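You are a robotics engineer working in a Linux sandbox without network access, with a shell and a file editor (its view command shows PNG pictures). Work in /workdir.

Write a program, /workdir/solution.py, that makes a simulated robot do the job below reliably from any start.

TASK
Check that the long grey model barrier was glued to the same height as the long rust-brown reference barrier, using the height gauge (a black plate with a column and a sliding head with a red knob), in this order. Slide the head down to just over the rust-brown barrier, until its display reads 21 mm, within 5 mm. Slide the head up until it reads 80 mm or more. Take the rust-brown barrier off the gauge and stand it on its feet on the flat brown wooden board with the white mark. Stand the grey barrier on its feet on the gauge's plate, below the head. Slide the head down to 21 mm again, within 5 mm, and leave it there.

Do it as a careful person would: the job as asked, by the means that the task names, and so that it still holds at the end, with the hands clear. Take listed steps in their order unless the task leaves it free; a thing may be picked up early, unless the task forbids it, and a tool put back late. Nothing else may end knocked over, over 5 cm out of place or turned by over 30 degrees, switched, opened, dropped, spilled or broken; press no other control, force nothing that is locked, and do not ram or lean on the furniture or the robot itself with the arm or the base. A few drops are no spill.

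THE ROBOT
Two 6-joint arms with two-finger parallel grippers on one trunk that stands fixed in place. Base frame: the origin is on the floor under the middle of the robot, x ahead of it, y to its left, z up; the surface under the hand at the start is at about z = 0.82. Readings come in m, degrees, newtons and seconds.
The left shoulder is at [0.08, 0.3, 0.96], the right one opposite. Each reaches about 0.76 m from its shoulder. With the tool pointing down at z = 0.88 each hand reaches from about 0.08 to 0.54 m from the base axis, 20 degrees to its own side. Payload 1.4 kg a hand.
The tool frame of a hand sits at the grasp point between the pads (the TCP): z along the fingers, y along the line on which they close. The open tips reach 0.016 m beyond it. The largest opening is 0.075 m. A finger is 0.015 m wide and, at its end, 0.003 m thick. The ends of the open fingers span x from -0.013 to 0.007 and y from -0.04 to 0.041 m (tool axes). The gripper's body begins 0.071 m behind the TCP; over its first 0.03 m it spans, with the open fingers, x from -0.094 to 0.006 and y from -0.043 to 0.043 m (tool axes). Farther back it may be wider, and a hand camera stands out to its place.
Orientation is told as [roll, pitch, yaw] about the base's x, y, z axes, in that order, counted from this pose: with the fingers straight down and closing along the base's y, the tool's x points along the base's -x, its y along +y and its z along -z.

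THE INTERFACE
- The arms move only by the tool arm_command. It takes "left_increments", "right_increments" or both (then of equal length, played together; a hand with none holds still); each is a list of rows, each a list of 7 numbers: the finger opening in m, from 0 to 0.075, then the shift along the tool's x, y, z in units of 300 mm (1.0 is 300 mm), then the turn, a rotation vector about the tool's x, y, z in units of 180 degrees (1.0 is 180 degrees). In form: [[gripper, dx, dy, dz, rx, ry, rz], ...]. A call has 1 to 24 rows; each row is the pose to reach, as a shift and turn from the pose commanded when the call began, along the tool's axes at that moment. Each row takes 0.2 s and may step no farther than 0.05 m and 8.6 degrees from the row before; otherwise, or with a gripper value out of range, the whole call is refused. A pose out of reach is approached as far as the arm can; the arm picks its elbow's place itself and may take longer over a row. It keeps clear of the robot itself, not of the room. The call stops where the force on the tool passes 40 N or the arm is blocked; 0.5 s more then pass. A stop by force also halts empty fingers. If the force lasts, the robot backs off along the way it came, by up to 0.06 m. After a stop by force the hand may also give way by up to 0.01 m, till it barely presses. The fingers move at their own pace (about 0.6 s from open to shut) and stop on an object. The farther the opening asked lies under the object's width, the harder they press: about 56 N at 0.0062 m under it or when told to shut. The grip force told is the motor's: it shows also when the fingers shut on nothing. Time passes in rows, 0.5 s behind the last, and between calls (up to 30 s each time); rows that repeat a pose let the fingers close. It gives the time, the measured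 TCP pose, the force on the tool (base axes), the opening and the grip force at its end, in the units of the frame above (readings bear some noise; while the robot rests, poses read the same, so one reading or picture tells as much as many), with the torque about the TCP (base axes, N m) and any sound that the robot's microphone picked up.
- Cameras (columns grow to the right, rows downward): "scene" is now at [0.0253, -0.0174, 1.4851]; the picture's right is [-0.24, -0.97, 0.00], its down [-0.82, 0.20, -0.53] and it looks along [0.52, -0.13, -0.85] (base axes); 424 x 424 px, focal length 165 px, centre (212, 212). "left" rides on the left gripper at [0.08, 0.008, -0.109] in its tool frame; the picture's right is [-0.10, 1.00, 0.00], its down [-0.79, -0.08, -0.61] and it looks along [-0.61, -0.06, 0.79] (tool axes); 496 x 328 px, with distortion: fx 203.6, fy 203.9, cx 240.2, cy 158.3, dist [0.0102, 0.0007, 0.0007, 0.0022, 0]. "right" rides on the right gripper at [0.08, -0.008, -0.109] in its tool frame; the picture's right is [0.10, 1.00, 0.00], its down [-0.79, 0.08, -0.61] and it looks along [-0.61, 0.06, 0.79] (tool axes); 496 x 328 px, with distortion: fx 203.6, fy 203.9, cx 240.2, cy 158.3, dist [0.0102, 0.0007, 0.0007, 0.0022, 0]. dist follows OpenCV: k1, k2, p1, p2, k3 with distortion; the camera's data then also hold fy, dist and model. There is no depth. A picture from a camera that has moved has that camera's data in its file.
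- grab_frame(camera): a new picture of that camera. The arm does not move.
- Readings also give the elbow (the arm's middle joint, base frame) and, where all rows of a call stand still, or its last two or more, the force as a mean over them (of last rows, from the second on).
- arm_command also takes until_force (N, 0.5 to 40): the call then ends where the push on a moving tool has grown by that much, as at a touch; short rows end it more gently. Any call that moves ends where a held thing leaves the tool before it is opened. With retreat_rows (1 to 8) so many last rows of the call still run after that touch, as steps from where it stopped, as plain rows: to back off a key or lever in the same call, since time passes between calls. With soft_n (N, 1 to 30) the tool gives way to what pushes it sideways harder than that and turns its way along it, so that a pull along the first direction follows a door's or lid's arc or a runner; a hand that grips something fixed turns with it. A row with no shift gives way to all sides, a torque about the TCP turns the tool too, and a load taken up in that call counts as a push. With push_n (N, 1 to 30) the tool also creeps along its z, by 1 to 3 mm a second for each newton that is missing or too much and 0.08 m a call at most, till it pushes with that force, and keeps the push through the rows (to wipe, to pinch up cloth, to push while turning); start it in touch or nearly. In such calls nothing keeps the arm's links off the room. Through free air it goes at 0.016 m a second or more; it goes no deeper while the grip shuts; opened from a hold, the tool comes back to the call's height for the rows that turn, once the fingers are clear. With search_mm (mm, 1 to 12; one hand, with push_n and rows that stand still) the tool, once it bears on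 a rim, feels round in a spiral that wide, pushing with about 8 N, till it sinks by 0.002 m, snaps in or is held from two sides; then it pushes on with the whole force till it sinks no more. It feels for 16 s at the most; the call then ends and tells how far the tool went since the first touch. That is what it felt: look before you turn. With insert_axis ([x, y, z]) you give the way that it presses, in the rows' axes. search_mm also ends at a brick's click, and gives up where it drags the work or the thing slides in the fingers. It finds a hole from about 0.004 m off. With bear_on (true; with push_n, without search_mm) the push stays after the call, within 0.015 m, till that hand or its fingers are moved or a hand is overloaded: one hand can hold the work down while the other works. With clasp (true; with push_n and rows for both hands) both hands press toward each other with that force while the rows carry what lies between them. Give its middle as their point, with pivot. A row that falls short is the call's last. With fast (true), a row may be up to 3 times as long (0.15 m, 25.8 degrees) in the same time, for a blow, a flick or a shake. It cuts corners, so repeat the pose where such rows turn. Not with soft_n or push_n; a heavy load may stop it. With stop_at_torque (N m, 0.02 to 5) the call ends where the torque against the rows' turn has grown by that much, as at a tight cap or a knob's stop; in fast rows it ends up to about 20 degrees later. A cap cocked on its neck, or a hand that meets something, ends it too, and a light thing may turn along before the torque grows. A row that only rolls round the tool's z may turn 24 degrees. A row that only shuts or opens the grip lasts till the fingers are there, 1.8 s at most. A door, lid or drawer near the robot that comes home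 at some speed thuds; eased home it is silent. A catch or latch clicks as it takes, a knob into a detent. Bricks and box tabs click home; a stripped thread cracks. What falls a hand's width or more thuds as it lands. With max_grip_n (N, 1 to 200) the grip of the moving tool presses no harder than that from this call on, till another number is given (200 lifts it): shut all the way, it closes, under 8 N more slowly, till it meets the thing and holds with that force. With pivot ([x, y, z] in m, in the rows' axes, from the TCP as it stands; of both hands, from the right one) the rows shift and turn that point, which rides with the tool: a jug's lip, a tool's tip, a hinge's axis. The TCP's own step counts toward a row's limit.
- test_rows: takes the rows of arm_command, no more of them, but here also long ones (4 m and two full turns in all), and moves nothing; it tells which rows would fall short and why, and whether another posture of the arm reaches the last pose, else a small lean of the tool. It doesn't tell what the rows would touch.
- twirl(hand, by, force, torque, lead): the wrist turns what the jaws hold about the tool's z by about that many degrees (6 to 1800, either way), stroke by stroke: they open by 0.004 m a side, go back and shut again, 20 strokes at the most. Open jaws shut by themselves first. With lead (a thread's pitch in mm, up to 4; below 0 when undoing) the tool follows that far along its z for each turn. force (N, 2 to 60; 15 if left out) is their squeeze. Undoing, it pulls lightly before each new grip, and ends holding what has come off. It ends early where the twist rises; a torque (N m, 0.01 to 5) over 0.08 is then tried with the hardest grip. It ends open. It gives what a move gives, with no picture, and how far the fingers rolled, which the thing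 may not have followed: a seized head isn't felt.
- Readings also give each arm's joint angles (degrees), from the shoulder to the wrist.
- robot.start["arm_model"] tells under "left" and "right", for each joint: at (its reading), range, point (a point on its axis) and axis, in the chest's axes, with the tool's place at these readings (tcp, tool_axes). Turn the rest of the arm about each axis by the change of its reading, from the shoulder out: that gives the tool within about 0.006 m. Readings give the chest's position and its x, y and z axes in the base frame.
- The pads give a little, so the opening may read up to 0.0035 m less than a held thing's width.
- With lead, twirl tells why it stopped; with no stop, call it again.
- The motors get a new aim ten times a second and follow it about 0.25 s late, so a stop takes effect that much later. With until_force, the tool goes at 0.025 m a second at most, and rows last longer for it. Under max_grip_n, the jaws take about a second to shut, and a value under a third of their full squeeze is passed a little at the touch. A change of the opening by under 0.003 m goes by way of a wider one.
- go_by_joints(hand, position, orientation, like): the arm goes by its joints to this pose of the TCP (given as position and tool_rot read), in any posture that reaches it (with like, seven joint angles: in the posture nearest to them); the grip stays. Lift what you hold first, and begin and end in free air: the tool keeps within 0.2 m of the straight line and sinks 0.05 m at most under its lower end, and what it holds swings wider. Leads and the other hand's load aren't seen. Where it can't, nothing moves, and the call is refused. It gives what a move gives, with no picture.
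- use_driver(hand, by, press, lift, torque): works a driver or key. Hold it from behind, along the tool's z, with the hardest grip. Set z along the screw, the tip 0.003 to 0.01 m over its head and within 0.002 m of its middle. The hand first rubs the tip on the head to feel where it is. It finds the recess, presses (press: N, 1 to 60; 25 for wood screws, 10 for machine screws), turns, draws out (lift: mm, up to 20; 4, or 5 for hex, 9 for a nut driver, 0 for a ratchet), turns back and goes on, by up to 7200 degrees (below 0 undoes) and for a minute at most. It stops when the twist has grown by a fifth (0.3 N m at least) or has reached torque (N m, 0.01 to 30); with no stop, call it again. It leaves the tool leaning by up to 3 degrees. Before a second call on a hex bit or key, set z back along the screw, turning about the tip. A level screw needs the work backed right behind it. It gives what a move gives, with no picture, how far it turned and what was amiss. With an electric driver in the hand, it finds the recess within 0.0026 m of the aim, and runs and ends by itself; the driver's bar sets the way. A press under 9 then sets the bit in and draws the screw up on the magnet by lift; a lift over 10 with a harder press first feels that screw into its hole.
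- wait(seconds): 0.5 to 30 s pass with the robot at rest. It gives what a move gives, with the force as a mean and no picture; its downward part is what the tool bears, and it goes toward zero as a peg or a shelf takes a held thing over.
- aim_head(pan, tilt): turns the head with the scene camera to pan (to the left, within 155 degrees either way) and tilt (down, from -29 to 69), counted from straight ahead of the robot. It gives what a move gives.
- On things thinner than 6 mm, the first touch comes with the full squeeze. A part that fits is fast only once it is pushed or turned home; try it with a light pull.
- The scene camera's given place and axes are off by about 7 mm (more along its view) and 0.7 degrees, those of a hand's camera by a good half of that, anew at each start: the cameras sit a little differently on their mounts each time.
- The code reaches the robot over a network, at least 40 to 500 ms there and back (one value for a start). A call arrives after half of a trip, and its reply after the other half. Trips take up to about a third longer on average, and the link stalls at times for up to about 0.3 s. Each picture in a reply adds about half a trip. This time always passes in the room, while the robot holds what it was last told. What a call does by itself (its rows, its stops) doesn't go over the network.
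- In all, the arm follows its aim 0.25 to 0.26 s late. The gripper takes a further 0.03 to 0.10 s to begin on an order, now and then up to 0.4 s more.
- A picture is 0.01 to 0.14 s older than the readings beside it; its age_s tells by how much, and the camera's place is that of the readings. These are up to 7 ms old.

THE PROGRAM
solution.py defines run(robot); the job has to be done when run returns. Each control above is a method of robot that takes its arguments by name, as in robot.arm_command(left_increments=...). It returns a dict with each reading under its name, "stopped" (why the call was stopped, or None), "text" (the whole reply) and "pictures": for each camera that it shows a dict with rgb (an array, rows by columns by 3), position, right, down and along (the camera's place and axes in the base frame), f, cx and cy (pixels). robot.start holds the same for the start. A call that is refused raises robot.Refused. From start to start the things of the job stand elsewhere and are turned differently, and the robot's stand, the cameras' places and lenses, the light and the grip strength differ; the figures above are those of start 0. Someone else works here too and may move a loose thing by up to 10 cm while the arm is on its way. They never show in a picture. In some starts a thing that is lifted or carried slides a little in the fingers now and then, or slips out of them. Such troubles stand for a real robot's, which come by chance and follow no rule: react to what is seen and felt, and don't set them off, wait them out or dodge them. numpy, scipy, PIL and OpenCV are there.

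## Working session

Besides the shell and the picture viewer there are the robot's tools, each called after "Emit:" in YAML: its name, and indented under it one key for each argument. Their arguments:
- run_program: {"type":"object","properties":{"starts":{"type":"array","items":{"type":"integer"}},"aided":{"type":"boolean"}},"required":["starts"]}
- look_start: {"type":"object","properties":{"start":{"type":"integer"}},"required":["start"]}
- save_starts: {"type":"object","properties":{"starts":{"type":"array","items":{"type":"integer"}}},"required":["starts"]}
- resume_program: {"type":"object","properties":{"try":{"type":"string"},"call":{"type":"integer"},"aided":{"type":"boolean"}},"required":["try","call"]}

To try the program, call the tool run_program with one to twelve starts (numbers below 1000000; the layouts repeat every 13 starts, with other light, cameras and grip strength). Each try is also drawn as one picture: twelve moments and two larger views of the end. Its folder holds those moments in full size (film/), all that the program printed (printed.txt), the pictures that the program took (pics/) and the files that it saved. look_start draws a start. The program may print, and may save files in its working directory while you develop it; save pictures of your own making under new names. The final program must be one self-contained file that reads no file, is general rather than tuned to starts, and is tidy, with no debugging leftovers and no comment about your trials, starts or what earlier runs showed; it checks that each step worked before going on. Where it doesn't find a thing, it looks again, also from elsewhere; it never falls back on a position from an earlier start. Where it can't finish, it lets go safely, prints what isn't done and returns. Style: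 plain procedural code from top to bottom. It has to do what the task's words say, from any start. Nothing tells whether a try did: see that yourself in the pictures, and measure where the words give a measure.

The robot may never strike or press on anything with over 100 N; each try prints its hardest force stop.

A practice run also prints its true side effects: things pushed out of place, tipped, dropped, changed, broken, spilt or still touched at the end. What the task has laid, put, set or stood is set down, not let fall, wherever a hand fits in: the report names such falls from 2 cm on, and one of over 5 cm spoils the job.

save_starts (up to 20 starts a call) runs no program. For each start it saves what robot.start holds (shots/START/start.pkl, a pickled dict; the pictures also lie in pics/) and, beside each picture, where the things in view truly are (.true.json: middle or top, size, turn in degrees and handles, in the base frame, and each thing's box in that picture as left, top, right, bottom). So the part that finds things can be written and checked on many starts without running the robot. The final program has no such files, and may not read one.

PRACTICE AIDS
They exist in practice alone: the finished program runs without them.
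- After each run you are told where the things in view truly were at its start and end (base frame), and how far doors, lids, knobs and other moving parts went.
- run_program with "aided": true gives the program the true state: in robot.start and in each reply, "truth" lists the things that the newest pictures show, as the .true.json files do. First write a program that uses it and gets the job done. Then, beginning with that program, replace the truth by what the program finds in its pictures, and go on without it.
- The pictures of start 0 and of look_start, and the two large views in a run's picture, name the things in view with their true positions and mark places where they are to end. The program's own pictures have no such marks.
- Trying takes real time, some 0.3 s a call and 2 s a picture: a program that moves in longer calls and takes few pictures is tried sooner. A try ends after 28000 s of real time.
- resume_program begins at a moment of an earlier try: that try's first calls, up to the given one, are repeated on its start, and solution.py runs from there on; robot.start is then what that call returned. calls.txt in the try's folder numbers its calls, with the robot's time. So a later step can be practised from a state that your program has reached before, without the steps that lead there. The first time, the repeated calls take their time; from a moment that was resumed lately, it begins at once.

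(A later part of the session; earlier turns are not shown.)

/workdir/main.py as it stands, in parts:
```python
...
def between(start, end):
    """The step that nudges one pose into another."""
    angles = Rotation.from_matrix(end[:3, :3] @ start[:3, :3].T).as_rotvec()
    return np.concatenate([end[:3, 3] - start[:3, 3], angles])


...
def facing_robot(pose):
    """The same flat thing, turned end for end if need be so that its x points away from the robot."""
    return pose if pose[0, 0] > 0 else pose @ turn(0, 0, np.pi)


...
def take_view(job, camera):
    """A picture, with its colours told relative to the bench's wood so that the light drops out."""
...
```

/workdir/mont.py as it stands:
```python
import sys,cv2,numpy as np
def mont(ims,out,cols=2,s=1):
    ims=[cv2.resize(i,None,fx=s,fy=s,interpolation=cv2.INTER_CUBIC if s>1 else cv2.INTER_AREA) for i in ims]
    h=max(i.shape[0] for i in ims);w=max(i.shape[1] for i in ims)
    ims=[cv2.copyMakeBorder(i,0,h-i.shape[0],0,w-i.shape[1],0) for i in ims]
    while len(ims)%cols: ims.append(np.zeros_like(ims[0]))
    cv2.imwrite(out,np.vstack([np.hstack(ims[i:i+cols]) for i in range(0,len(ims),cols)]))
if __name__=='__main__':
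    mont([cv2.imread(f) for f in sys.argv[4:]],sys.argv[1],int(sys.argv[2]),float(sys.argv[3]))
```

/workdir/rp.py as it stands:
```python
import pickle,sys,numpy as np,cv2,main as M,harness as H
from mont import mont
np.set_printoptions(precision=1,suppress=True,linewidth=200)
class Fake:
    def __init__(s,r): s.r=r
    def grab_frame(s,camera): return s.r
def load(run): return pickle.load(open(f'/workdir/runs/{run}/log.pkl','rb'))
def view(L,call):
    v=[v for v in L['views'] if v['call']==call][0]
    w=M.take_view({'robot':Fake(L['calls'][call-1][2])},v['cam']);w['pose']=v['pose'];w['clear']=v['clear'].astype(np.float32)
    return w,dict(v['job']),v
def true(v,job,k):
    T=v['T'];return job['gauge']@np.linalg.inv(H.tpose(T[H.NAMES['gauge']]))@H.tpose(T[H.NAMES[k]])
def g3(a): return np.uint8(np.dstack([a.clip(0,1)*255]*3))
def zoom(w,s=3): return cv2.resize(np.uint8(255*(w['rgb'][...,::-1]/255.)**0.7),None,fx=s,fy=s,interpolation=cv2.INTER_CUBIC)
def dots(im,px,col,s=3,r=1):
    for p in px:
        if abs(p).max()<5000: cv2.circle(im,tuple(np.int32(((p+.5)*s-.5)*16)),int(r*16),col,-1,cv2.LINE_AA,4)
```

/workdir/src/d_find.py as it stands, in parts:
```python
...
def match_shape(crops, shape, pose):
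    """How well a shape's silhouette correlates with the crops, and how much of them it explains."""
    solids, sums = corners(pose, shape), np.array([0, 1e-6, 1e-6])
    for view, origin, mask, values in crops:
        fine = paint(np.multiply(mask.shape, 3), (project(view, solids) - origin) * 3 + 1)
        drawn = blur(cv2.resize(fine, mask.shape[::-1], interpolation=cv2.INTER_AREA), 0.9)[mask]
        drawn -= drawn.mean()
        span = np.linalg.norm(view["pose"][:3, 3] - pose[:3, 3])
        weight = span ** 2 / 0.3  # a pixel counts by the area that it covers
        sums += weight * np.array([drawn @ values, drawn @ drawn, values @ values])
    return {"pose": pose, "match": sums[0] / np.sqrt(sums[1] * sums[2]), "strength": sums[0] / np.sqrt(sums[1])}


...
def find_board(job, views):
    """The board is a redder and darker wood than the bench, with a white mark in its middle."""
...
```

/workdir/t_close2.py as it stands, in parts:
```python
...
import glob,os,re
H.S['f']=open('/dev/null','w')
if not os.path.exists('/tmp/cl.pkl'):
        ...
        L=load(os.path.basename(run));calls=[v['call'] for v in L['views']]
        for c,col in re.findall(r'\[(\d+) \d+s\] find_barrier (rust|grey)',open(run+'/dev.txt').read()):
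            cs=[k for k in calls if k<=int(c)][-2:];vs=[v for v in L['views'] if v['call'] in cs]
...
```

```bash
cd /workdir && cat > t_board.py <<'EOF'
from rp import *
import glob,os,re,inspect
H.S['f']=open('/dev/null','w')
src=inspect.getsource(M.match_shape)
R={}
for run in sorted(glob.glob('runs/013_*')):
    L=load(os.path.basename(run));calls=[v['call'] for v in L['views']]
    for c in re.findall(r'\[(\d+) \d+s\] find_board err',open(run+'/dev.txt').read())[2:7]:
        c=int(c);cs=[k for k in calls if k<=c][-2:];V=[view(L,k) for k in cs];job,v=V[-1][1:];views=[x[0] for x in V]
        scene=L['calls'][c-1][1].get('camera')=='scene'
        if scene: views.append(M.take_view({'robot':Fake(L['calls'][c-1][2])},'scene'))
        g=M.facing_robot(true(v,job,'board'))
        for name,s in ('old',src.replace('span ** 2 / 0.3','span')),('new',src):
            exec(s,M.__dict__);M.find_board(job,views);e=M.between(g,job['board'])
            R.setdefault((name,scene),[]).append((*(e[:3]@g[:3,:3])[:2]*1000,np.degrees(e[5])))
for k in sorted(R): print(k,len(R[k]),*[np.array2string(x,precision=1) for x in np.percentile(R[k],[0,5,50,95,100],axis=0).T])
EOF
time python3 t_board.py
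```

```text
('new', False) 24 [-3.3 -2.9 -0.2  0.8  3.2] [-8.6 -6.7  6.1 11.3 12. ] [-1.4 -1.  -0.   1.   1.3]
('new', True) 36 [-1.4 -1.  -0.4  0.5  0.6] [-7.7 -7.  -3.5  2.6  2.6] [-0.7 -0.7  0.   0.6  0.7]
('old', False) 24 [-3.3 -2.9 -0.5  1.   3.7] [-8.6 -5.6  4.  11.3 12. ] [-1.4 -1.3 -0.3  1.   1.3]
('old', True) 36 [-1.4 -1.  -0.5  0.5  0.6] [-7.8 -7.2 -4.4  4.5  4.7] [-0.7 -0.7  0.   0.6  0.7]
real	0m59.524s
user	0m58.624s
sys	0m0.325s
```

```bash
cd /workdir && cp main.py solution.py && cp -r src src_v5 && python3 -m py_compile solution.py && awk 'length>120' solution.py | wc -l && grep -nE "open\(|pickle|truth|import " solution.py
```

```text
0
6:import contextlib
7:import itertools
9:import cv2
10:import numpy as np
11:from scipy.spatial.transform import Rotation
```

Emit:
run_program:
  starts: [116,117,118,119,120,121,122,123,124,125,126,127]
  aided: false

```text
start 116: the program ran to its end; ended at 295 s after 176 calls; force stops 0; side effects: none; picture: runs/016_start116/film.png
truly, at the start (base frame, m): height gauge head middle [0.557, 0.026, 0.943], slid to 0.0588 (shut 0.0, open 0.095); rusty model barrier middle [0.512, 0.05, 0.854], turned -90.0 degrees; diorama base board middle [0.361, -0.029, 0.824], turned -98.0 degrees; grey model barrier middle [0.445, 0.075, 0.829], turned -91.0 degrees; height gauge plate top [0.512, 0.03, 0.845], turned -90.0 degrees; sanding block middle [0.63, 0.31, 0.835], turned 0.0 degrees; glued barrier rail middle [0.69, -0.291, 0.836], turned -106.0 degrees; ruler middle [0.58, 0.53, 0.821], turned -90.0 degrees; height gauge middle [0.53, 0.03, 0.915], turned -90.0 degrees; cutting mat middle [0.715, -0.35, 0.821], turned -90.0 degrees; barrier rail middle [0.772, -0.275, 0.825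], turned -89.0 degrees; super glue cap middle [0.7, -0.535, 0.895], turned -105.0 degrees; super glue bottle middle [0.7, -0.535, 0.865], turned -105.0 degrees; offcut tin middle [0.79, 0.315, 0.84], turned -90.0 degrees; pigment dish middle [0.6, -0.64, 0.826], turned -90.0 degrees; top drawer middle [0.468, 0.49, 0.537], slid to 0.0 (shut 0.0, open 0.315)
truly, at the end (base frame, m): height gauge head middle [0.557, 0.026, 0.908], slid to 0.0231 (shut 0.0, open 0.095); rusty model barrier middle [0.365, -0.025, 0.838], turned -101.0 degrees; diorama base board middle [0.361, -0.029, 0.824], turned -98.0 degrees; grey model barrier middle [0.513, 0.03, 0.854], turned -91.0 degrees; height gauge plate top [0.512, 0.03, 0.845], turned -90.0 degrees; sanding block middle [0.63, 0.31, 0.835], turned 0.0 degrees; height gauge middle [0.53, 0.03, 0.915], turned -90.0 degrees; glued barrier rail middle [0.69, -0.291, 0.836], turned -106.0 degrees; glued barrier post middle [0.716, -0.224, 0.832], turned -106.0 degrees; ruler middle [0.58, 0.53, 0.821], turned -90.0 degrees; cutting mat middle [0.715, -0.35, 0.821], turned -90.0 degrees
truly, parts that move: height gauge head slides from 0 (shut) to 95 (open) mm: 58.8 at the start, 21.7 to 89 on the way, 23.1 at the end; top drawer slides from 0 (shut) to 315 (open) mm: 0 at the start, 0 to 0 on the way, 0 at the end
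Done: the head is at 23 mm over the grey barrier.

start 117: the program ran to its end; ended at 351 s after 204 calls; force stops 0; side effects: none; picture: runs/016_start117/film.png
truly, at the start (base frame, m): height gauge head middle [0.657, -0.074, 0.943], slid to 0.0588 (shut 0.0, open 0.095); rusty model barrier middle [0.612, -0.05, 0.854], turned -90.0 degrees; diorama base board middle [0.445, -0.031, 0.824], turned 78.0 degrees; grey model barrier middle [0.545, -0.025, 0.829], turned -91.0 degrees; height gauge plate top [0.612, -0.07, 0.845], turned -90.0 degrees; ruler middle [0.68, 0.43, 0.821], turned -90.0 degrees; height gauge middle [0.63, -0.07, 0.915], turned -90.0 degrees; sanding block middle [0.73, 0.21, 0.835], turned 0.0 degrees; top drawer middle [0.568, 0.39, 0.537], slid to 0.0 (shut 0.0, open 0.315); glued barrier rail middle [0.79, -0.391, 0.836], turned -106.0 degrees; glued barrier post middle [0.816, -0.324, 0.832], turned -106.0 degrees; cutting mat middle [0.815, -0.45, 0.821], turned -90.0 degrees
truly, at the end (base frame, m): height gauge head middle [0.657, -0.074, 0.905], slid to 0.0205 (shut 0.0, open 0.095); rusty model barrier middle [0.447, -0.021, 0.838], turned -102.0 degrees; diorama base board middle [0.445, -0.031, 0.824], turned 78.0 degrees; grey model barrier middle [0.618, -0.07, 0.854], turned -93.0 degrees; height gauge plate top [0.612, -0.07, 0.845], turned -90.0 degrees; sanding block middle [0.73, 0.21, 0.835], turned 0.0 degrees; height gauge middle [0.63, -0.07, 0.915], turned -90.0 degrees; glued barrier rail middle [0.79, -0.391, 0.836], turned -106.0 degrees; glued barrier post middle [0.816, -0.324, 0.832], turned -106.0 degrees; ruler middle [0.68, 0.43, 0.821], turned -90.0 degrees;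 cutting mat middle [0.815, -0.45, 0.821], turned -90.0 degrees
truly, parts that move: height gauge head slides from 0 (shut) to 95 (open) mm: 58.8 at the start, 20.5 to 88.4 on the way, 20.5 at the end; top drawer slides from 0 (shut) to 315 (open) mm: 0 at the start, 0 to 0 on the way, 0 at the end
Trying again: something is in the right hand's way.
Done: the head is at 21 mm over the grey barrier.

start 118: the program ran to its end; ended at 272 s after 173 calls; force stops 0; side effects: none; picture: runs/016_start118/film.png
truly, at the start (base frame, m): height gauge head middle [0.557, -0.024, 0.943], slid to 0.0588 (shut 0.0, open 0.095); rusty model barrier middle [0.512, 0.0, 0.854], turned -90.0 degrees; diorama base board middle [0.358, -0.07, 0.824], turned 79.0 degrees; grey model barrier middle [0.445, 0.025, 0.829], turned -91.0 degrees; height gauge plate top [0.512, -0.02, 0.845], turned -90.0 degrees; sanding block middle [0.63, 0.26, 0.835], turned 0.0 degrees; ruler middle [0.58, 0.48, 0.821], turned -90.0 degrees; glued barrier rail middle [0.69, -0.341, 0.836], turned -106.0 degrees; height gauge middle [0.53, -0.02, 0.915], turned -90.0 degrees; cutting mat middle [0.715, -0.4, 0.821], turned -90.0 degrees; barrier rail middle [0.772, -0.325, 0.825], turned -89.0 degrees; top drawer middle [0.468, 0.44, 0.537], slid to 0.0 (shut 0.0, open 0.315); offcut tin middle [0.79, 0.265, 0.84], turned -90.0 degrees; barrier rail middle [0.804, -0.31, 0.825], turned -91.0 degrees; super glue cap middle [0.7, -0.585, 0.895], turned -105.0 degrees; super glue bottle middle [0.7, -0.585, 0.865], turned -105.0 degrees
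truly, at the end (base frame, m): height gauge head middle [0.557, -0.024, 0.907], slid to 0.0223 (shut 0.0, open 0.095); rusty model barrier middle [0.361, -0.063, 0.838], turned -105.0 degrees; diorama base board middle [0.358, -0.07, 0.824], turned 79.0 degrees; grey model barrier middle [0.512, -0.021, 0.854], turned -90.0 degrees; height gauge plate top [0.512, -0.02, 0.845], turned -90.0 degrees; sanding block middle [0.63, 0.26, 0.835], turned 0.0 degrees; height gauge middle [0.53, -0.02, 0.915], turned -90.0 degrees; glued barrier rail middle [0.69, -0.341, 0.836], turned -106.0 degrees; ruler middle [0.58, 0.48, 0.821], turned -90.0 degrees; glued barrier post middle [0.716, -0.274, 0.832], turned -106.0 degrees; cutting mat middle [0.715, -0.4, 0.821], turned -90.0 degrees
truly, parts that move: height gauge head slides from 0 (shut) to 95 (open) mm: 58.8 at the start, 21.1 to 87.5 on the way, 22.3 at the end; top drawer slides from 0 (shut) to 315 (open) mm: 0 at the start, 0 to 0 on the way, 0 at the end
Done: the head is at 22 mm over the grey barrier.

start 119: the program ran to its end; ended at 356 s after 180 calls; force stops 0; side effects: none; picture: runs/016_start119/film.png
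truly, at the start (base frame, m): height gauge head middle [0.607, -0.024, 0.943], slid to 0.0588 (shut 0.0, open 0.095); rusty model barrier middle [0.562, 0.0, 0.854], turned -90.0 degrees; diorama base board middle [0.418, -0.105, 0.824], turned 82.0 degrees; grey model barrier middle [0.495, 0.025, 0.829], turned -91.0 degrees; height gauge plate top [0.562, -0.02, 0.845], turned -90.0 degrees; sanding block middle [0.68, 0.26, 0.835], turned 0.0 degrees; ruler middle [0.63, 0.48, 0.821], turned -90.0 degrees; height gauge middle [0.58, -0.02, 0.915], turned -90.0 degrees; glued barrier rail middle [0.74, -0.341, 0.836], turned -106.0 degrees; glued barrier post middle [0.766, -0.274, 0.832], turned -106.0 degrees; cutting mat middle [0.765, -0.4, 0.821], turned -90.0 degrees; top drawer middle [0.518, 0.44, 0.537], slid to 0.0 (shut 0.0, open 0.315); barrier rail middle [0.822, -0.325, 0.825], turned -89.0 degrees; offcut tin middle [0.84, 0.265, 0.84], turned -90.0 degrees
truly, at the end (base frame, m): height gauge head middle [0.607, -0.024, 0.907], slid to 0.0222 (shut 0.0, open 0.095); rusty model barrier middle [0.419, -0.102, 0.838], turned -105.0 degrees; diorama base board middle [0.418, -0.105, 0.824], turned 82.0 degrees; grey model barrier middle [0.563, -0.023, 0.854], turned -89.0 degrees; height gauge plate top [0.562, -0.02, 0.845], turned -90.0 degrees; sanding block middle [0.68, 0.26, 0.835], turned 0.0 degrees; height gauge middle [0.58, -0.02, 0.915], turned -90.0 degrees; glued barrier rail middle [0.74, -0.341, 0.836], turned -106.0 degrees; ruler middle [0.63, 0.48, 0.821], turned -90.0 degrees; glued barrier post middle [0.766, -0.274, 0.832], turned -106.0 degrees; cutting mat middle [0.765, -0.4, 0.821], turned -90.0 degrees
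truly, parts that move: height gauge head slides from 0 (shut) to 95 (open) mm: 58.8 at the start, 22.2 to 89.1 on the way, 22.2 at the end; top drawer slides from 0 (shut) to 315 (open) mm: 0 at the start, 0 to 0 on the way, 0 at the end
Done: the head is at 23 mm over the grey barrier.

start 120: the program ran to its end; ended at 280 s after 180 calls; force stops 0; side effects: none; picture: runs/016_start120/film.png
truly, at the start (base frame, m): height gauge head middle [0.607, -0.024, 0.943], slid to 0.0588 (shut 0.0, open 0.095); rusty model barrier middle [0.562, 0.0, 0.854], turned -90.0 degrees; diorama base board middle [0.401, 0.051, 0.824], turned 90.0 degrees; grey model barrier middle [0.495, 0.025, 0.829], turned -91.0 degrees; height gauge plate top [0.562, -0.02, 0.845], turned -90.0 degrees; sanding block middle [0.68, 0.26, 0.835], turned 0.0 degrees; ruler middle [0.63, 0.48, 0.821], turned -90.0 degrees; height gauge middle [0.58, -0.02, 0.915], turned -90.0 degrees; glued barrier rail middle [0.74, -0.341, 0.836], turned -106.0 degrees; cutting mat middle [0.765, -0.4, 0.821], turned -90.0 degrees; top drawer middle [0.518, 0.44, 0.537], slid to 0.0 (shut 0.0, open 0.315); barrier rail middle [0.822, -0.325, 0.825], turned -89.0 degrees; offcut tin middle [0.84, 0.265, 0.84], turned -90.0 degrees
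truly, at the end (base frame, m): height gauge head middle [0.607, -0.024, 0.906], slid to 0.0215 (shut 0.0, open 0.095); rusty model barrier middle [0.401, 0.059, 0.838], turned -90.0 degrees; diorama base board middle [0.401, 0.051, 0.824], turned 90.0 degrees; grey model barrier middle [0.562, -0.019, 0.854], turned -89.0 degrees; height gauge plate top [0.562, -0.02, 0.845], turned -90.0 degrees; sanding block middle [0.68, 0.26, 0.835], turned 0.0 degrees; height gauge middle [0.58, -0.02, 0.915], turned -90.0 degrees; glued barrier rail middle [0.74, -0.341, 0.836], turned -106.0 degrees; ruler middle [0.63, 0.48, 0.821], turned -90.0 degrees; glued barrier post middle [0.766, -0.274, 0.832], turned -106.0 degrees; cutting mat middle [0.765, -0.4, 0.821], turned -90.0 degrees
truly, parts that move: height gauge head slides from 0 (shut) to 95 (open) mm: 58.8 at the start, 20.9 to 90.2 on the way, 21.5 at the end; top drawer slides from 0 (shut) to 315 (open) mm: 0 at the start, 0 to 0 on the way, 0 at the end
Done: the head is at 21 mm over the grey barrier.

start 121: the program ran to its end; ended at 272 s after 178 calls; force stops 0; side effects: none; picture: runs/016_start121/film.png
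truly, at the start (base frame, m): height gauge head middle [0.607, -0.024, 0.943], slid to 0.0588 (shut 0.0, open 0.095); rusty model barrier middle [0.562, 0.0, 0.854], turned -90.0 degrees; diorama base board middle [0.429, 0.044, 0.824], turned 90.0 degrees; grey model barrier middle [0.495, 0.025, 0.829], turned -91.0 degrees; height gauge plate top [0.562, -0.02, 0.845], turned -90.0 degrees; sanding block middle [0.68, 0.26, 0.835], turned 0.0 degrees; ruler middle [0.63, 0.48, 0.821], turned -90.0 degrees; height gauge middle [0.58, -0.02, 0.915], turned -90.0 degrees; glued barrier rail middle [0.74, -0.341, 0.836], turned -106.0 degrees; glued barrier post middle [0.766, -0.274, 0.832], turned -106.0 degrees; cutting mat middle [0.765, -0.4, 0.821], turned -90.0 degrees; top drawer middle [0.518, 0.44, 0.537], slid to 0.0 (shut 0.0, open 0.315); barrier rail middle [0.822, -0.325, 0.825], turned -89.0 degrees; offcut tin middle [0.84, 0.265, 0.84], turned -90.0 degrees
truly, at the end (base frame, m): height gauge head middle [0.607, -0.024, 0.907], slid to 0.0227 (shut 0.0, open 0.095); rusty model barrier middle [0.429, 0.052, 0.838], turned -90.0 degrees; diorama base board middle [0.429, 0.044, 0.824], turned 90.0 degrees; grey model barrier middle [0.562, -0.02, 0.854], turned -90.0 degrees; height gauge plate top [0.562, -0.02, 0.845], turned -90.0 degrees; sanding block middle [0.68, 0.26, 0.835], turned 0.0 degrees; height gauge middle [0.58, -0.02, 0.915], turned -90.0 degrees; glued barrier rail middle [0.74, -0.341, 0.836], turned -106.0 degrees; glued barrier post middle [0.766, -0.274, 0.832], turned -106.0 degrees; ruler middle [0.63, 0.48, 0.821], turned -90.0 degrees; cutting mat middle [0.765, -0.4, 0.821], turned -90.0 degrees
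truly, parts that move: height gauge head slides from 0 (shut) to 95 (open) mm: 58.8 at the start, 20.6 to 88.2 on the way, 22.7 at the end; top drawer slides from 0 (shut) to 315 (open) mm: 0 at the start, 0 to 0 on the way, 0 at the end
Done: the head is at 24 mm over the grey barrier.

start 122: the program ran to its end; ended at 277 s after 173 calls; force stops 0; side effects: none; picture: runs/016_start122/film.png
truly, at the start (base frame, m): height gauge head middle [0.607, -0.074, 0.943], slid to 0.0588 (shut 0.0, open 0.095); rusty model barrier middle [0.562, -0.05, 0.854], turned -90.0 degrees; diorama base board middle [0.431, -0.035, 0.824], turned -92.0 degrees; grey model barrier middle [0.495, -0.025, 0.829], turned -91.0 degrees; height gauge plate top [0.562, -0.07, 0.845], turned -90.0 degrees; ruler middle [0.63, 0.43, 0.821], turned -90.0 degrees; height gauge middle [0.58, -0.07, 0.915], turned -90.0 degrees; sanding block middle [0.68, 0.21, 0.835], turned 0.0 degrees; glued barrier rail middle [0.74, -0.391, 0.836], turned -106.0 degrees; glued barrier post middle [0.766, -0.324, 0.832], turned -106.0 degrees; top drawer middle [0.518, 0.39, 0.537], slid to 0.0 (shut 0.0, open 0.315); cutting mat middle [0.765, -0.45, 0.821], turned -90.0 degrees; barrier rail middle [0.822, -0.375, 0.825], turned -89.0 degrees
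truly, at the end (base frame, m): height gauge head middle [0.607, -0.074, 0.908], slid to 0.0233 (shut 0.0, open 0.095); rusty model barrier middle [0.429, -0.029, 0.838], turned -98.0 degrees; diorama base board middle [0.431, -0.035, 0.824], turned -92.0 degrees; grey model barrier middle [0.564, -0.068, 0.854], turned -91.0 degrees; height gauge plate top [0.562, -0.07, 0.845], turned -90.0 degrees; sanding block middle [0.68, 0.21, 0.835], turned 0.0 degrees; height gauge middle [0.58, -0.07, 0.915], turned -90.0 degrees; glued barrier rail middle [0.74, -0.391, 0.836], turned -106.0 degrees; glued barrier post middle [0.766, -0.324, 0.832], turned -106.0 degrees; ruler middle [0.63, 0.43, 0.821], turned -90.0 degrees; cutting mat middle [0.765, -0.45, 0.821], turned -90.0 degrees
truly, parts that move: height gauge head slides from 0 (shut) to 95 (open) mm: 58.8 at the start, 22.3 to 89.4 on the way, 23.3 at the end; top drawer slides from 0 (shut) to 315 (open) mm: 0 at the start, 0 to 0 on the way, 0 at the end
Done: the head is at 23 mm over the grey barrier.

start 123: the program ran to its end; ended at 345 s after 176 calls; force stops 0; side effects: none; picture: runs/016_start123/film.png
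truly, at the start (base frame, m): height gauge head middle [0.607, -0.074, 0.943], slid to 0.0588 (shut 0.0, open 0.095); rusty model barrier middle [0.562, -0.05, 0.854], turned -90.0 degrees; diorama base board middle [0.397, 0.093, 0.824], turned -84.0 degrees; grey model barrier middle [0.495, -0.025, 0.829], turned -91.0 degrees; height gauge plate top [0.562, -0.07, 0.845], turned -90.0 degrees; ruler middle [0.63, 0.43, 0.821], turned -90.0 degrees; sanding block middle [0.68, 0.21, 0.835], turned 0.0 degrees; height gauge middle [0.58, -0.07, 0.915], turned -90.0 degrees; glued barrier rail middle [0.74, -0.391, 0.836], turned -106.0 degrees; top drawer middle [0.518, 0.39, 0.537], slid to 0.0 (shut 0.0, open 0.315); cutting mat middle [0.765, -0.45, 0.821], turned -90.0 degrees; barrier rail middle [0.822, -0.375, 0.825], turned -89.0 degrees
truly, at the end (base frame, m): height gauge head middle [0.607, -0.074, 0.906], slid to 0.0213 (shut 0.0, open 0.095); rusty model barrier middle [0.4, 0.093, 0.838], turned -84.0 degrees; diorama base board middle [0.397, 0.093, 0.824], turned -84.0 degrees; grey model barrier middle [0.562, -0.068, 0.854], turned -90.0 degrees; height gauge plate top [0.562, -0.07, 0.845], turned -90.0 degrees; sanding block middle [0.68, 0.21, 0.835], turned 0.0 degrees; height gauge middle [0.58, -0.07, 0.915], turned -90.0 degrees; glued barrier rail middle [0.74, -0.391, 0.836], turned -106.0 degrees; glued barrier post middle [0.766, -0.324, 0.832], turned -106.0 degrees; ruler middle [0.63, 0.43, 0.821], turned -90.0 degrees; cutting mat middle [0.765, -0.45, 0.821], turned -90.0 degrees
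truly, parts that move: height gauge head slides from 0 (shut) to 95 (open) mm: 58.8 at the start, 20.7 to 88.4 on the way, 21.3 at the end; top drawer slides from 0 (shut) to 315 (open) mm: 0 at the start, 0 to 0 on the way, 0 at the end
Done: the head is at 22 mm over the grey barrier.

start 124: the program ran to its end; ended at 301 s after 173 calls; force stops 0; side effects: none; picture: runs/016_start124/film.png
truly, at the start (base frame, m): height gauge head middle [0.607, -0.024, 0.943], slid to 0.0588 (shut 0.0, open 0.095); rusty model barrier middle [0.562, 0.0, 0.854], turned -90.0 degrees; diorama base board middle [0.398, 0.0, 0.824], turned -77.0 degrees; grey model barrier middle [0.495, 0.025, 0.829], turned -91.0 degrees; height gauge plate top [0.562, -0.02, 0.845], turned -90.0 degrees; sanding block middle [0.68, 0.26, 0.835], turned 0.0 degrees; ruler middle [0.63, 0.48, 0.821], turned -90.0 degrees; height gauge middle [0.58, -0.02, 0.915], turned -90.0 degrees; glued barrier rail middle [0.74, -0.341, 0.836], turned -106.0 degrees; glued barrier post middle [0.766, -0.274, 0.832], turned -106.0 degrees; cutting mat middle [0.765, -0.4, 0.821], turned -90.0 degrees; top drawer middle [0.518, 0.44, 0.537], slid to 0.0 (shut 0.0, open 0.315); barrier rail middle [0.822, -0.325, 0.825], turned -89.0 degrees; offcut tin middle [0.84, 0.265, 0.84], turned -90.0 degrees
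truly, at the end (base frame, m): height gauge head middle [0.607, -0.024, 0.907], slid to 0.0223 (shut 0.0, open 0.095); rusty model barrier middle [0.397, -0.001, 0.838], turned -96.0 degrees; diorama base board middle [0.398, 0.0, 0.824], turned -78.0 degrees; grey model barrier middle [0.568, -0.024, 0.854], turned -90.0 degrees; height gauge plate top [0.562, -0.02, 0.845], turned -90.0 degrees; sanding block middle [0.68, 0.26, 0.835], turned 0.0 degrees; height gauge middle [0.58, -0.02, 0.915], turned -90.0 degrees; glued barrier rail middle [0.74, -0.341, 0.836], turned -106.0 degrees; ruler middle [0.63, 0.48, 0.821], turned -90.0 degrees; glued barrier post middle [0.766, -0.274, 0.832], turned -106.0 degrees; cutting mat middle [0.765, -0.4, 0.821], turned -90.0 degrees
truly, parts that move: height gauge head slides from 0 (shut) to 95 (open) mm: 58.8 at the start, 22 to 87.6 on the way, 22.3 at the end; top drawer slides from 0 (shut) to 315 (open) mm: 0 at the start, 0 to 0 on the way, 0 at the end
Done: the head is at 22 mm over the grey barrier.

start 125: the program ran to its end; ended at 275 s after 174 calls; force stops 0; side effects: none; picture: runs/016_start125/film.png
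truly, at the start (base frame, m): height gauge head middle [0.607, -0.074, 0.943], slid to 0.0588 (shut 0.0, open 0.095); rusty model barrier middle [0.562, -0.05, 0.854], turned -90.0 degrees; diorama base board middle [0.388, -0.045, 0.824], turned 85.0 degrees; grey model barrier middle [0.495, -0.025, 0.829], turned -91.0 degrees; height gauge plate top [0.562, -0.07, 0.845], turned -90.0 degrees; ruler middle [0.63, 0.43, 0.821], turned -90.0 degrees; height gauge middle [0.58, -0.07, 0.915], turned -90.0 degrees; sanding block middle [0.68, 0.21, 0.835], turned 0.0 degrees; glued barrier rail middle [0.74, -0.391, 0.836], turned -106.0 degrees; top drawer middle [0.518, 0.39, 0.537], slid to 0.0 (shut 0.0, open 0.315); cutting mat middle [0.765, -0.45, 0.821], turned -90.0 degrees; barrier rail middle [0.822, -0.375, 0.825], turned -89.0 degrees
truly, at the end (base frame, m): height gauge head middle [0.607, -0.074, 0.906], slid to 0.0212 (shut 0.0, open 0.095); rusty model barrier middle [0.389, -0.038, 0.838], turned -98.0 degrees; diorama base board middle [0.388, -0.045, 0.824], turned 85.0 degrees; grey model barrier middle [0.564, -0.068, 0.854], turned -90.0 degrees; height gauge plate top [0.562, -0.07, 0.845], turned -90.0 degrees; sanding block middle [0.68, 0.21, 0.835], turned 0.0 degrees; height gauge middle [0.58, -0.07, 0.915], turned -90.0 degrees; glued barrier rail middle [0.74, -0.391, 0.836], turned -106.0 degrees; ruler middle [0.63, 0.43, 0.821], turned -90.0 degrees; glued barrier post middle [0.766, -0.324, 0.832], turned -106.0 degrees; cutting mat middle [0.765, -0.45, 0.821], turned -90.0 degrees
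truly, parts that move: height gauge head slides from 0 (shut) to 95 (open) mm: 58.8 at the start, 21.2 to 88.7 on the way, 21.2 at the end; top drawer slides from 0 (shut) to 315 (open) mm: 0 at the start, 0 to 0 on the way, 0 at the end
Done: the head is at 22 mm over the grey barrier.

start 126: the program ran to its end; ended at 272 s after 174 calls; force stops 0; side effects: none; picture: runs/016_start126/film.png
truly, at the start (base frame, m): height gauge head middle [0.607, -0.024, 0.943], slid to 0.0588 (shut 0.0, open 0.095); rusty model barrier middle [0.562, 0.0, 0.854], turned -90.0 degrees; diorama base board middle [0.394, 0.027, 0.824], turned -88.0 degrees; grey model barrier middle [0.495, 0.025, 0.829], turned -91.0 degrees; height gauge plate top [0.562, -0.02, 0.845], turned -90.0 degrees; sanding block middle [0.68, 0.26, 0.835], turned 0.0 degrees; ruler middle [0.63, 0.48, 0.821], turned -90.0 degrees; height gauge middle [0.58, -0.02, 0.915], turned -90.0 degrees; glued barrier rail middle [0.74, -0.341, 0.836], turned -106.0 degrees; glued barrier post middle [0.766, -0.274, 0.832], turned -106.0 degrees; cutting mat middle [0.765, -0.4, 0.821], turned -90.0 degrees; top drawer middle [0.518, 0.44, 0.537], slid to 0.0 (shut 0.0, open 0.315); barrier rail middle [0.822, -0.325, 0.825], turned -89.0 degrees; offcut tin middle [0.84, 0.265, 0.84], turned -90.0 degrees
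truly, at the end (base frame, m): height gauge head middle [0.607, -0.024, 0.907], slid to 0.0224 (shut 0.0, open 0.095); rusty model barrier middle [0.395, 0.031, 0.838], turned -91.0 degrees; diorama base board middle [0.393, 0.027, 0.824], turned -88.0 degrees; grey model barrier middle [0.563, -0.019, 0.854], turned -88.0 degrees; height gauge plate top [0.562, -0.02, 0.845], turned -90.0 degrees; sanding block middle [0.68, 0.26, 0.835], turned 0.0 degrees; height gauge middle [0.58, -0.02, 0.915], turned -90.0 degrees; glued barrier rail middle [0.74, -0.341, 0.836], turned -106.0 degrees; glued barrier post middle [0.766, -0.274, 0.832], turned -106.0 degrees; ruler middle [0.63, 0.48, 0.821], turned -90.0 degrees; cutting mat middle [0.765, -0.4, 0.821], turned -90.0 degrees
truly, parts that move: height gauge head slides from 0 (shut) to 95 (open) mm: 58.8 at the start, 21 to 88.8 on the way, 22.4 at the end; top drawer slides from 0 (shut) to 315 (open) mm: 0 at the start, 0 to 0 on the way, 0 at the end
Done: the head is at 23 mm over the grey barrier.

start 127: the program ran to its end; ended at 282 s after 181 calls; force stops 0; side effects: none; picture: runs/016_start127/film.png
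truly, at the start (base frame, m): height gauge head middle [0.607, 0.026, 0.943], slid to 0.0588 (shut 0.0, open 0.095); rusty model barrier middle [0.562, 0.05, 0.854], turned -90.0 degrees; diorama base board middle [0.398, -0.022, 0.824], turned -93.0 degrees; grey model barrier middle [0.495, 0.075, 0.829], turned -91.0 degrees; height gauge plate top [0.562, 0.03, 0.845], turned -90.0 degrees; sanding block middle [0.68, 0.31, 0.835], turned 0.0 degrees; height gauge middle [0.58, 0.03, 0.915], turned -90.0 degrees; ruler middle [0.63, 0.53, 0.821], turned -90.0 degrees; glued barrier rail middle [0.74, -0.291, 0.836], turned -106.0 degrees; cutting mat middle [0.765, -0.35, 0.821], turned -90.0 degrees; glued barrier post middle [0.766, -0.224, 0.832], turned -106.0 degrees; top drawer middle [0.518, 0.49, 0.537], slid to 0.0 (shut 0.0, open 0.315); super glue cap middle [0.75, -0.535, 0.895], turned -105.0 degrees; super glue bottle middle [0.75, -0.535, 0.865], turned -105.0 degrees; pigment dish middle [0.65, -0.64, 0.826], turned -90.0 degrees; barrier rail middle [0.822, -0.275, 0.825], turned -89.0 degrees
truly, at the end (base frame, m): height gauge head middle [0.607, 0.026, 0.908], slid to 0.023 (shut 0.0, open 0.095); rusty model barrier middle [0.398, -0.018, 0.838], turned -99.0 degrees; diorama base board middle [0.397, -0.022, 0.824], turned -93.0 degrees; grey model barrier middle [0.563, 0.027, 0.854], turned -90.0 degrees; height gauge plate top [0.562, 0.03, 0.845], turned -90.0 degrees; sanding block middle [0.68, 0.31, 0.835], turned 0.0 degrees; height gauge middle [0.58, 0.03, 0.915], turned -90.0 degrees; glued barrier rail middle [0.74, -0.291, 0.836], turned -106.0 degrees; glued barrier post middle [0.766, -0.224, 0.832], turned -106.0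 degrees; ruler middle [0.63, 0.53, 0.821], turned -90.0 degrees; cutting mat middle [0.765, -0.35, 0.821], turned -90.0 degrees
truly, parts that move: height gauge head slides from 0 (shut) to 95 (open) mm: 58.8 at the start, 22.3 to 90.2 on the way, 23 at the end; top drawer slides from 0 (shut) to 315 (open) mm: 0 at the start, 0 to 0 on the way, 0 at the end
Done: the head is at 23 mm over the grey barrier.
```

```bash
cd /workdir && cat t_end.py && python3 t_end.py '016_*' v/end016.png && ls runs/016_start117 runs/016_start117/film
```

```text
import sys,glob,cv2,numpy as np
from mont import mont
ims=[]
for run in sorted(glob.glob('runs/'+sys.argv[1])):
    best=None
    for cam in 'left','right':
        f=sorted(glob.glob(f'{run}/pics/*_{cam}.png'))[-1];im=cv2.imread(f)
        im=(im[15:175,130:330] if cam=='left' else im[15:175,150:350])[::-1,::-1]
        s=cv2.Laplacian(cv2.GaussianBlur(im[...,1].astype(np.float32),(0,0),.8),-1).std()/im.mean()
        if best is None or s>best[0]: best=s,im
    im=cv2.resize(np.uint8(255*(best[1]/255.)**.7),None,fx=2.5,fy=2.5,interpolation=cv2.INTER_CUBIC)
    cv2.putText(im,run.split('start')[1],(5,390),0,.8,(0,0,255),2);ims.append(im)
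mont(ims,sys.argv[2],4)
runs/016_start117:
calls.txt
film
film.png
pics
printed.txt
solution.py

runs/016_start117/film:
00_0s.png
01_21s.png
02_51s.png
03_74s.png
04_94s.png
05_122s.png
06_144s.png
07_182s.png
08_223s.png
09_265s.png
10_315s.png
11_351s.png
```

View /workdir/v/end016.png

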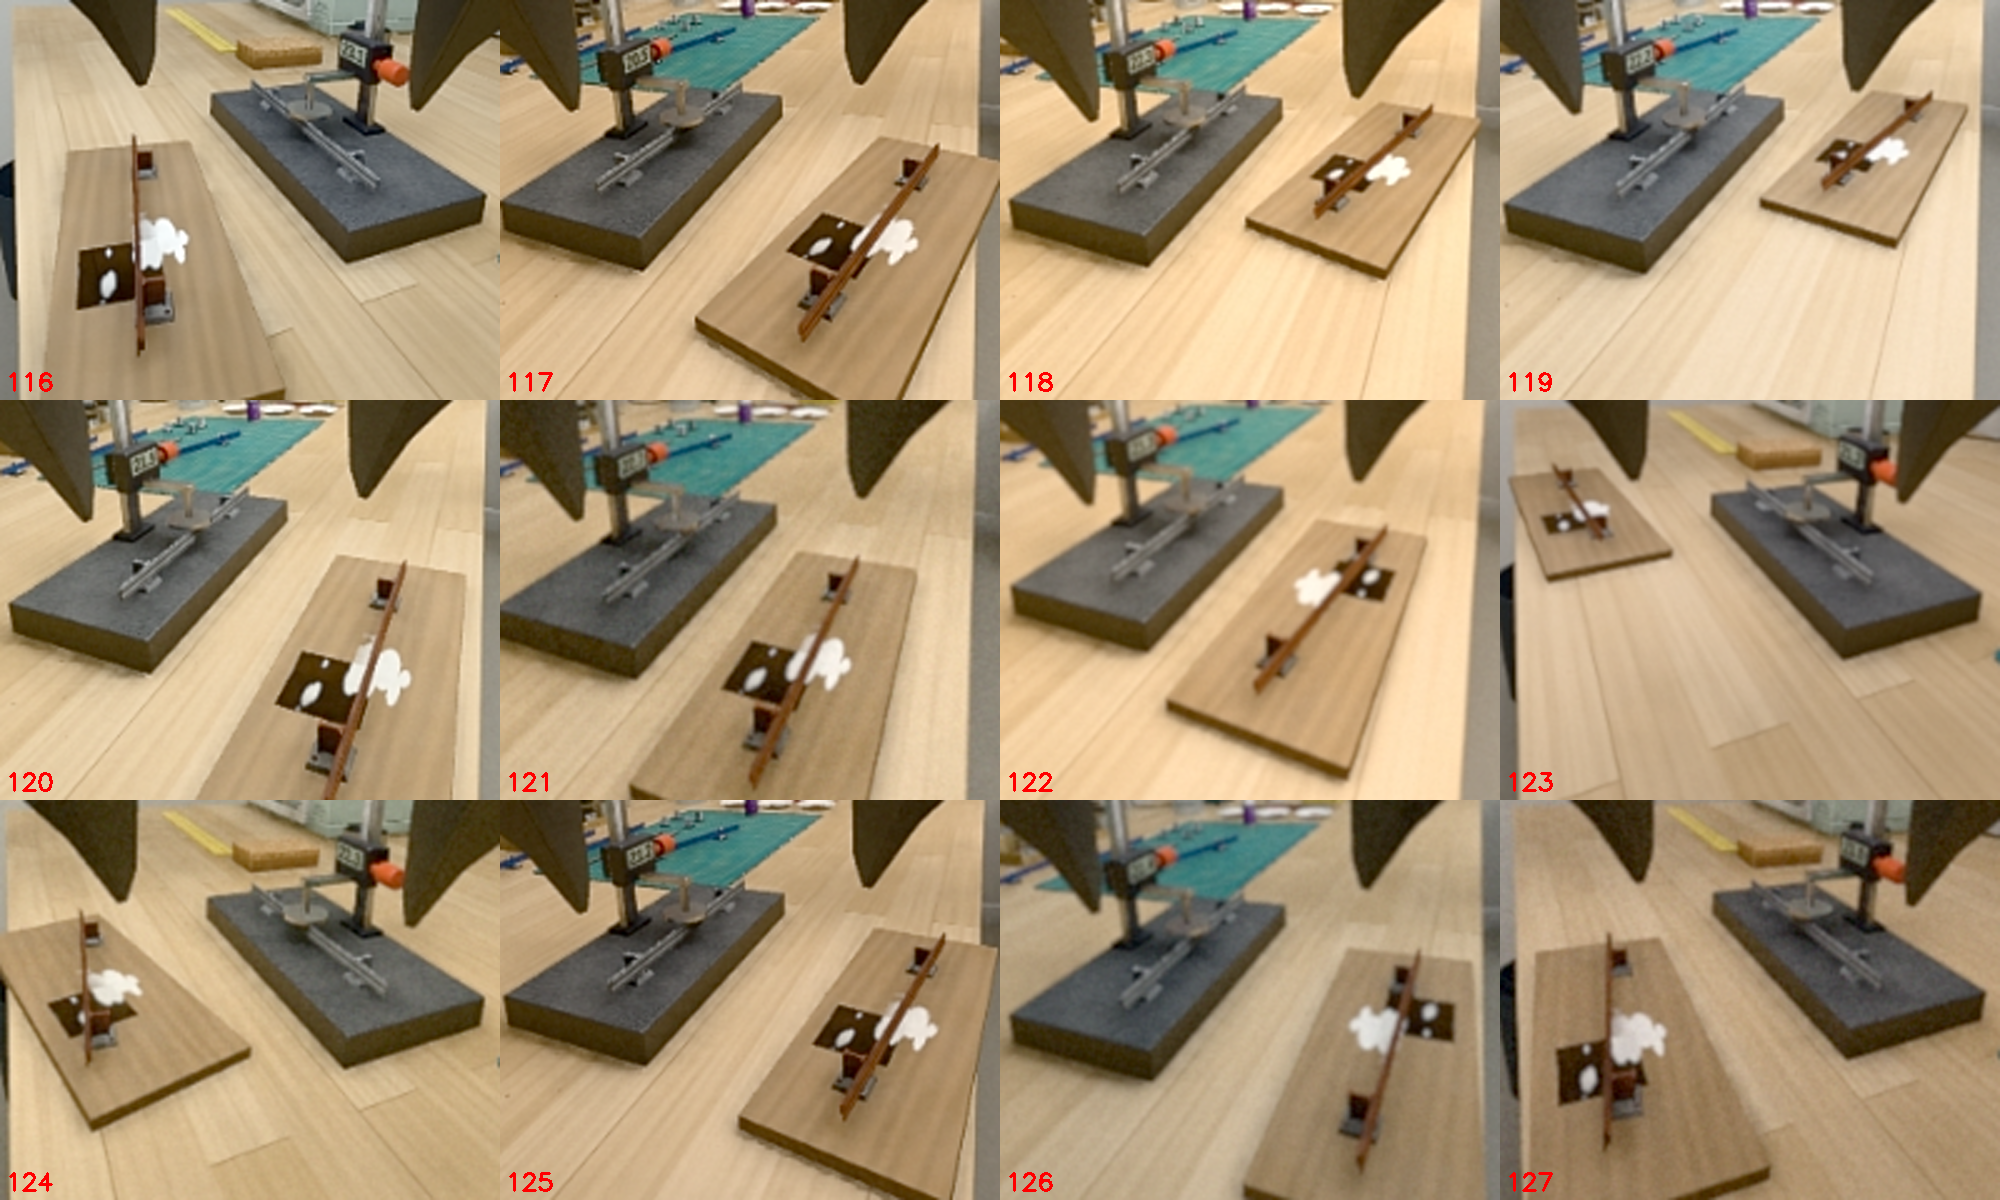

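View /workdir/runs/016_start117/film.png

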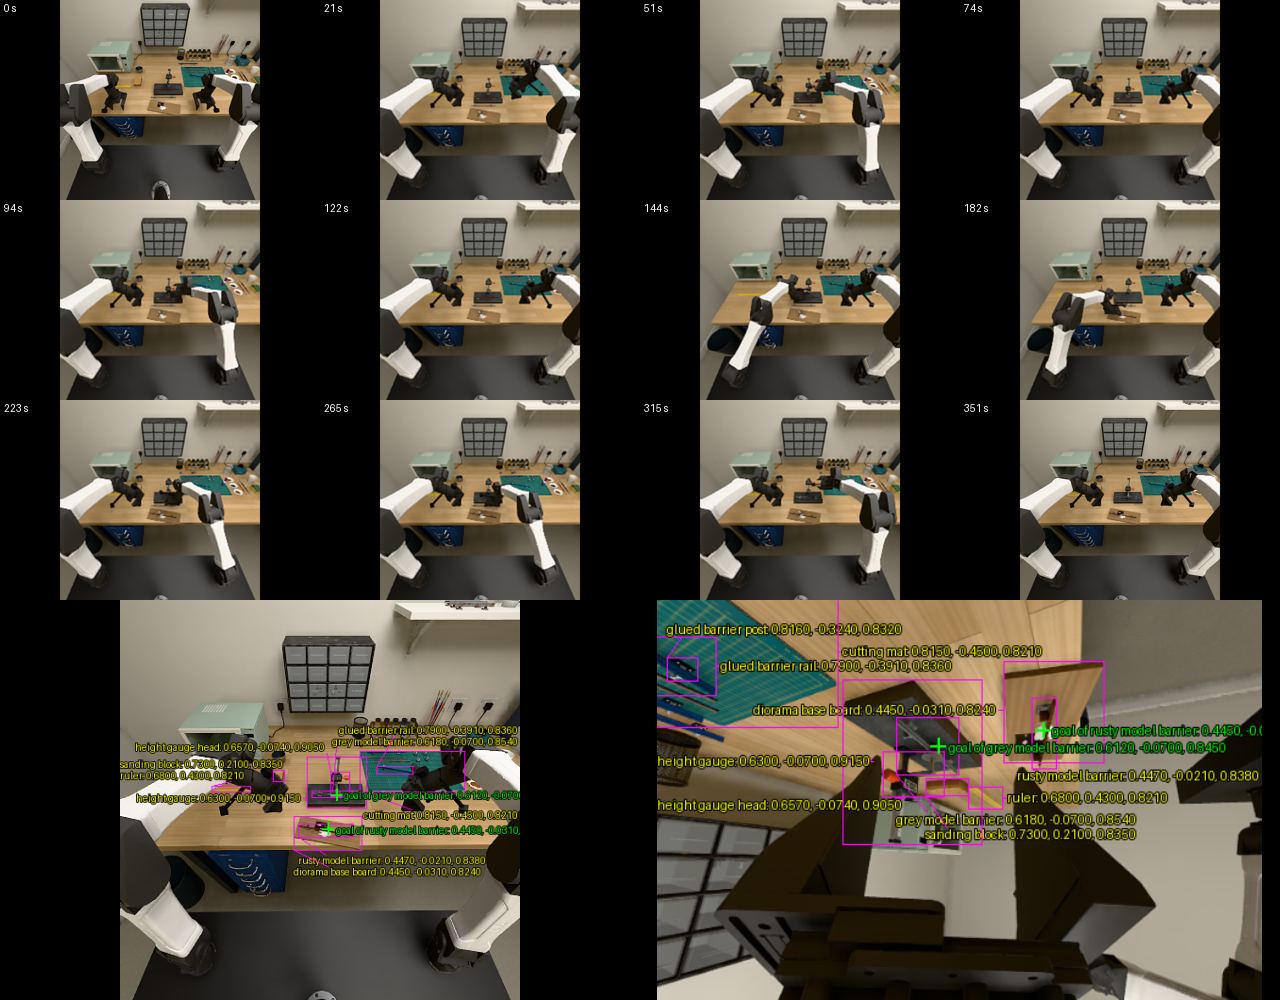

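```bash
cd /workdir && python3 - <<'EOF'
import glob,cv2,numpy as np
from mont import mont
ims=[]
for s in 117,119,125:
    fs=sorted(glob.glob(f'runs/016_start{s}/pics/*.png'))
    sc=[i for i,f in enumerate(fs) if f.endswith('_scene.png') and i>5]
    print(s,[fs[i].split('/')[-1] for i in sc])
    for f in fs[sc[1]-2],fs[sc[1]-1]:
        im=cv2.imread(f)
        im=(im[125:180,255:310] if 'left' in f else im[125:180,178:233])[::-1,::-1]
        im=cv2.resize(np.uint8(255*(im/255.)**.7),None,fx=7,fy=7,interpolation=cv2.INTER_CUBIC)
        cv2.putText(im,f'{s} '+f.split('/')[-1],(5,375),0,.7,(0,0,255),2);ims.append(im)
mont(ims,'v/first016.png',2)
EOF
sed -n 118,140p runs/016_start117/calls.txt | cut -c1-220; cmp solution.py runs/016_start117/solution.py && echo "solution.py is the tried version"
```

```text
117 ['025_scene.png', '056_scene.png', '094_scene.png', '146_scene.png', '164_scene.png', '205_scene.png', '238_scene.png']
119 ['026_scene.png', '058_scene.png', '096_scene.png', '142_scene.png', '182_scene.png', '212_scene.png']
125 ['025_scene.png', '055_scene.png', '090_scene.png', '133_scene.png', '172_scene.png', '202_scene.png']
118 196.1 s arm_command
119 198.4 s arm_command
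120 198.6 s grab_frame
121 198.9 s grab_frame
122 199.2 s grab_frame
123 211.1 s arm_command
124 213.8 s arm_command
125 216.3 s arm_command
126 216.4 s grab_frame
127 216.7 s grab_frame
128 219.9 s arm_command
129 221.4 s arm_command
130 222.9 s arm_command
131 224.6 s arm_command
132 227.1 s arm_command
133 232.6 s arm_command
134 235.3 s arm_command
135 235.5 s grab_frame
136 235.8 s grab_frame
137 236.1 s grab_frame
138 248.2 s arm_command
139 250.9 s arm_command
140 253.4 s arm_command
solution.py is the tried version
```

View /workdir/v/first016.png

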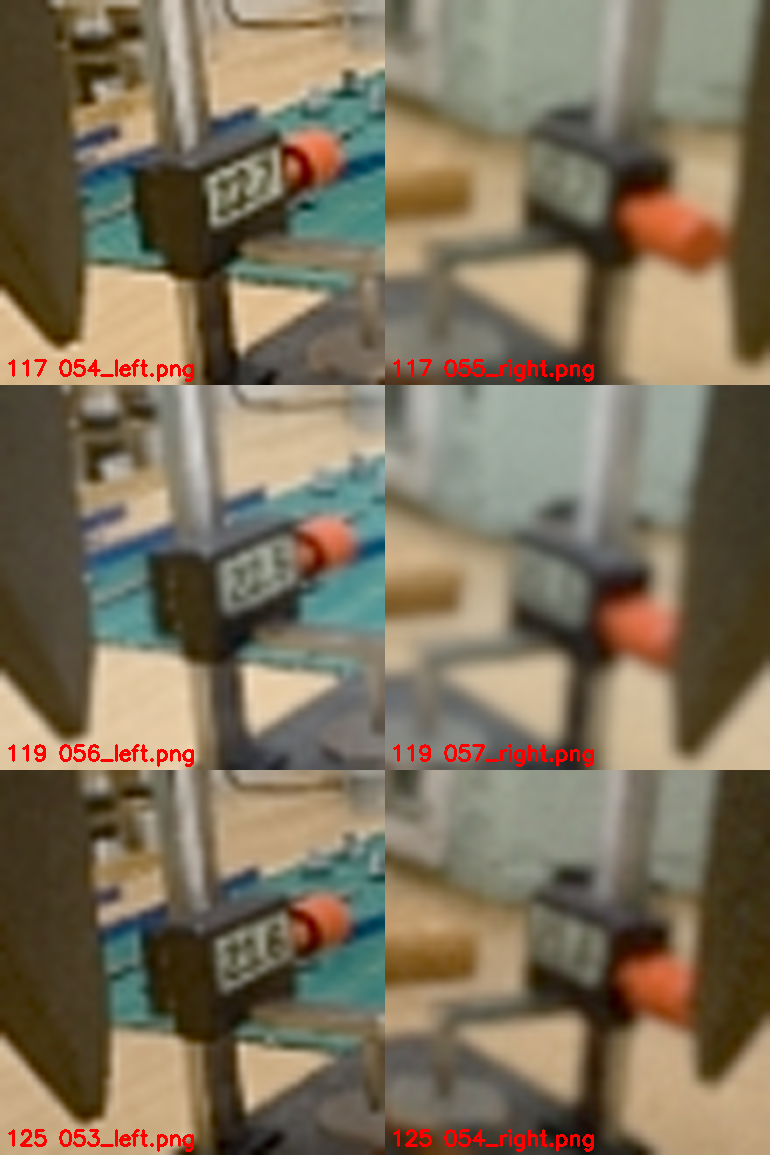

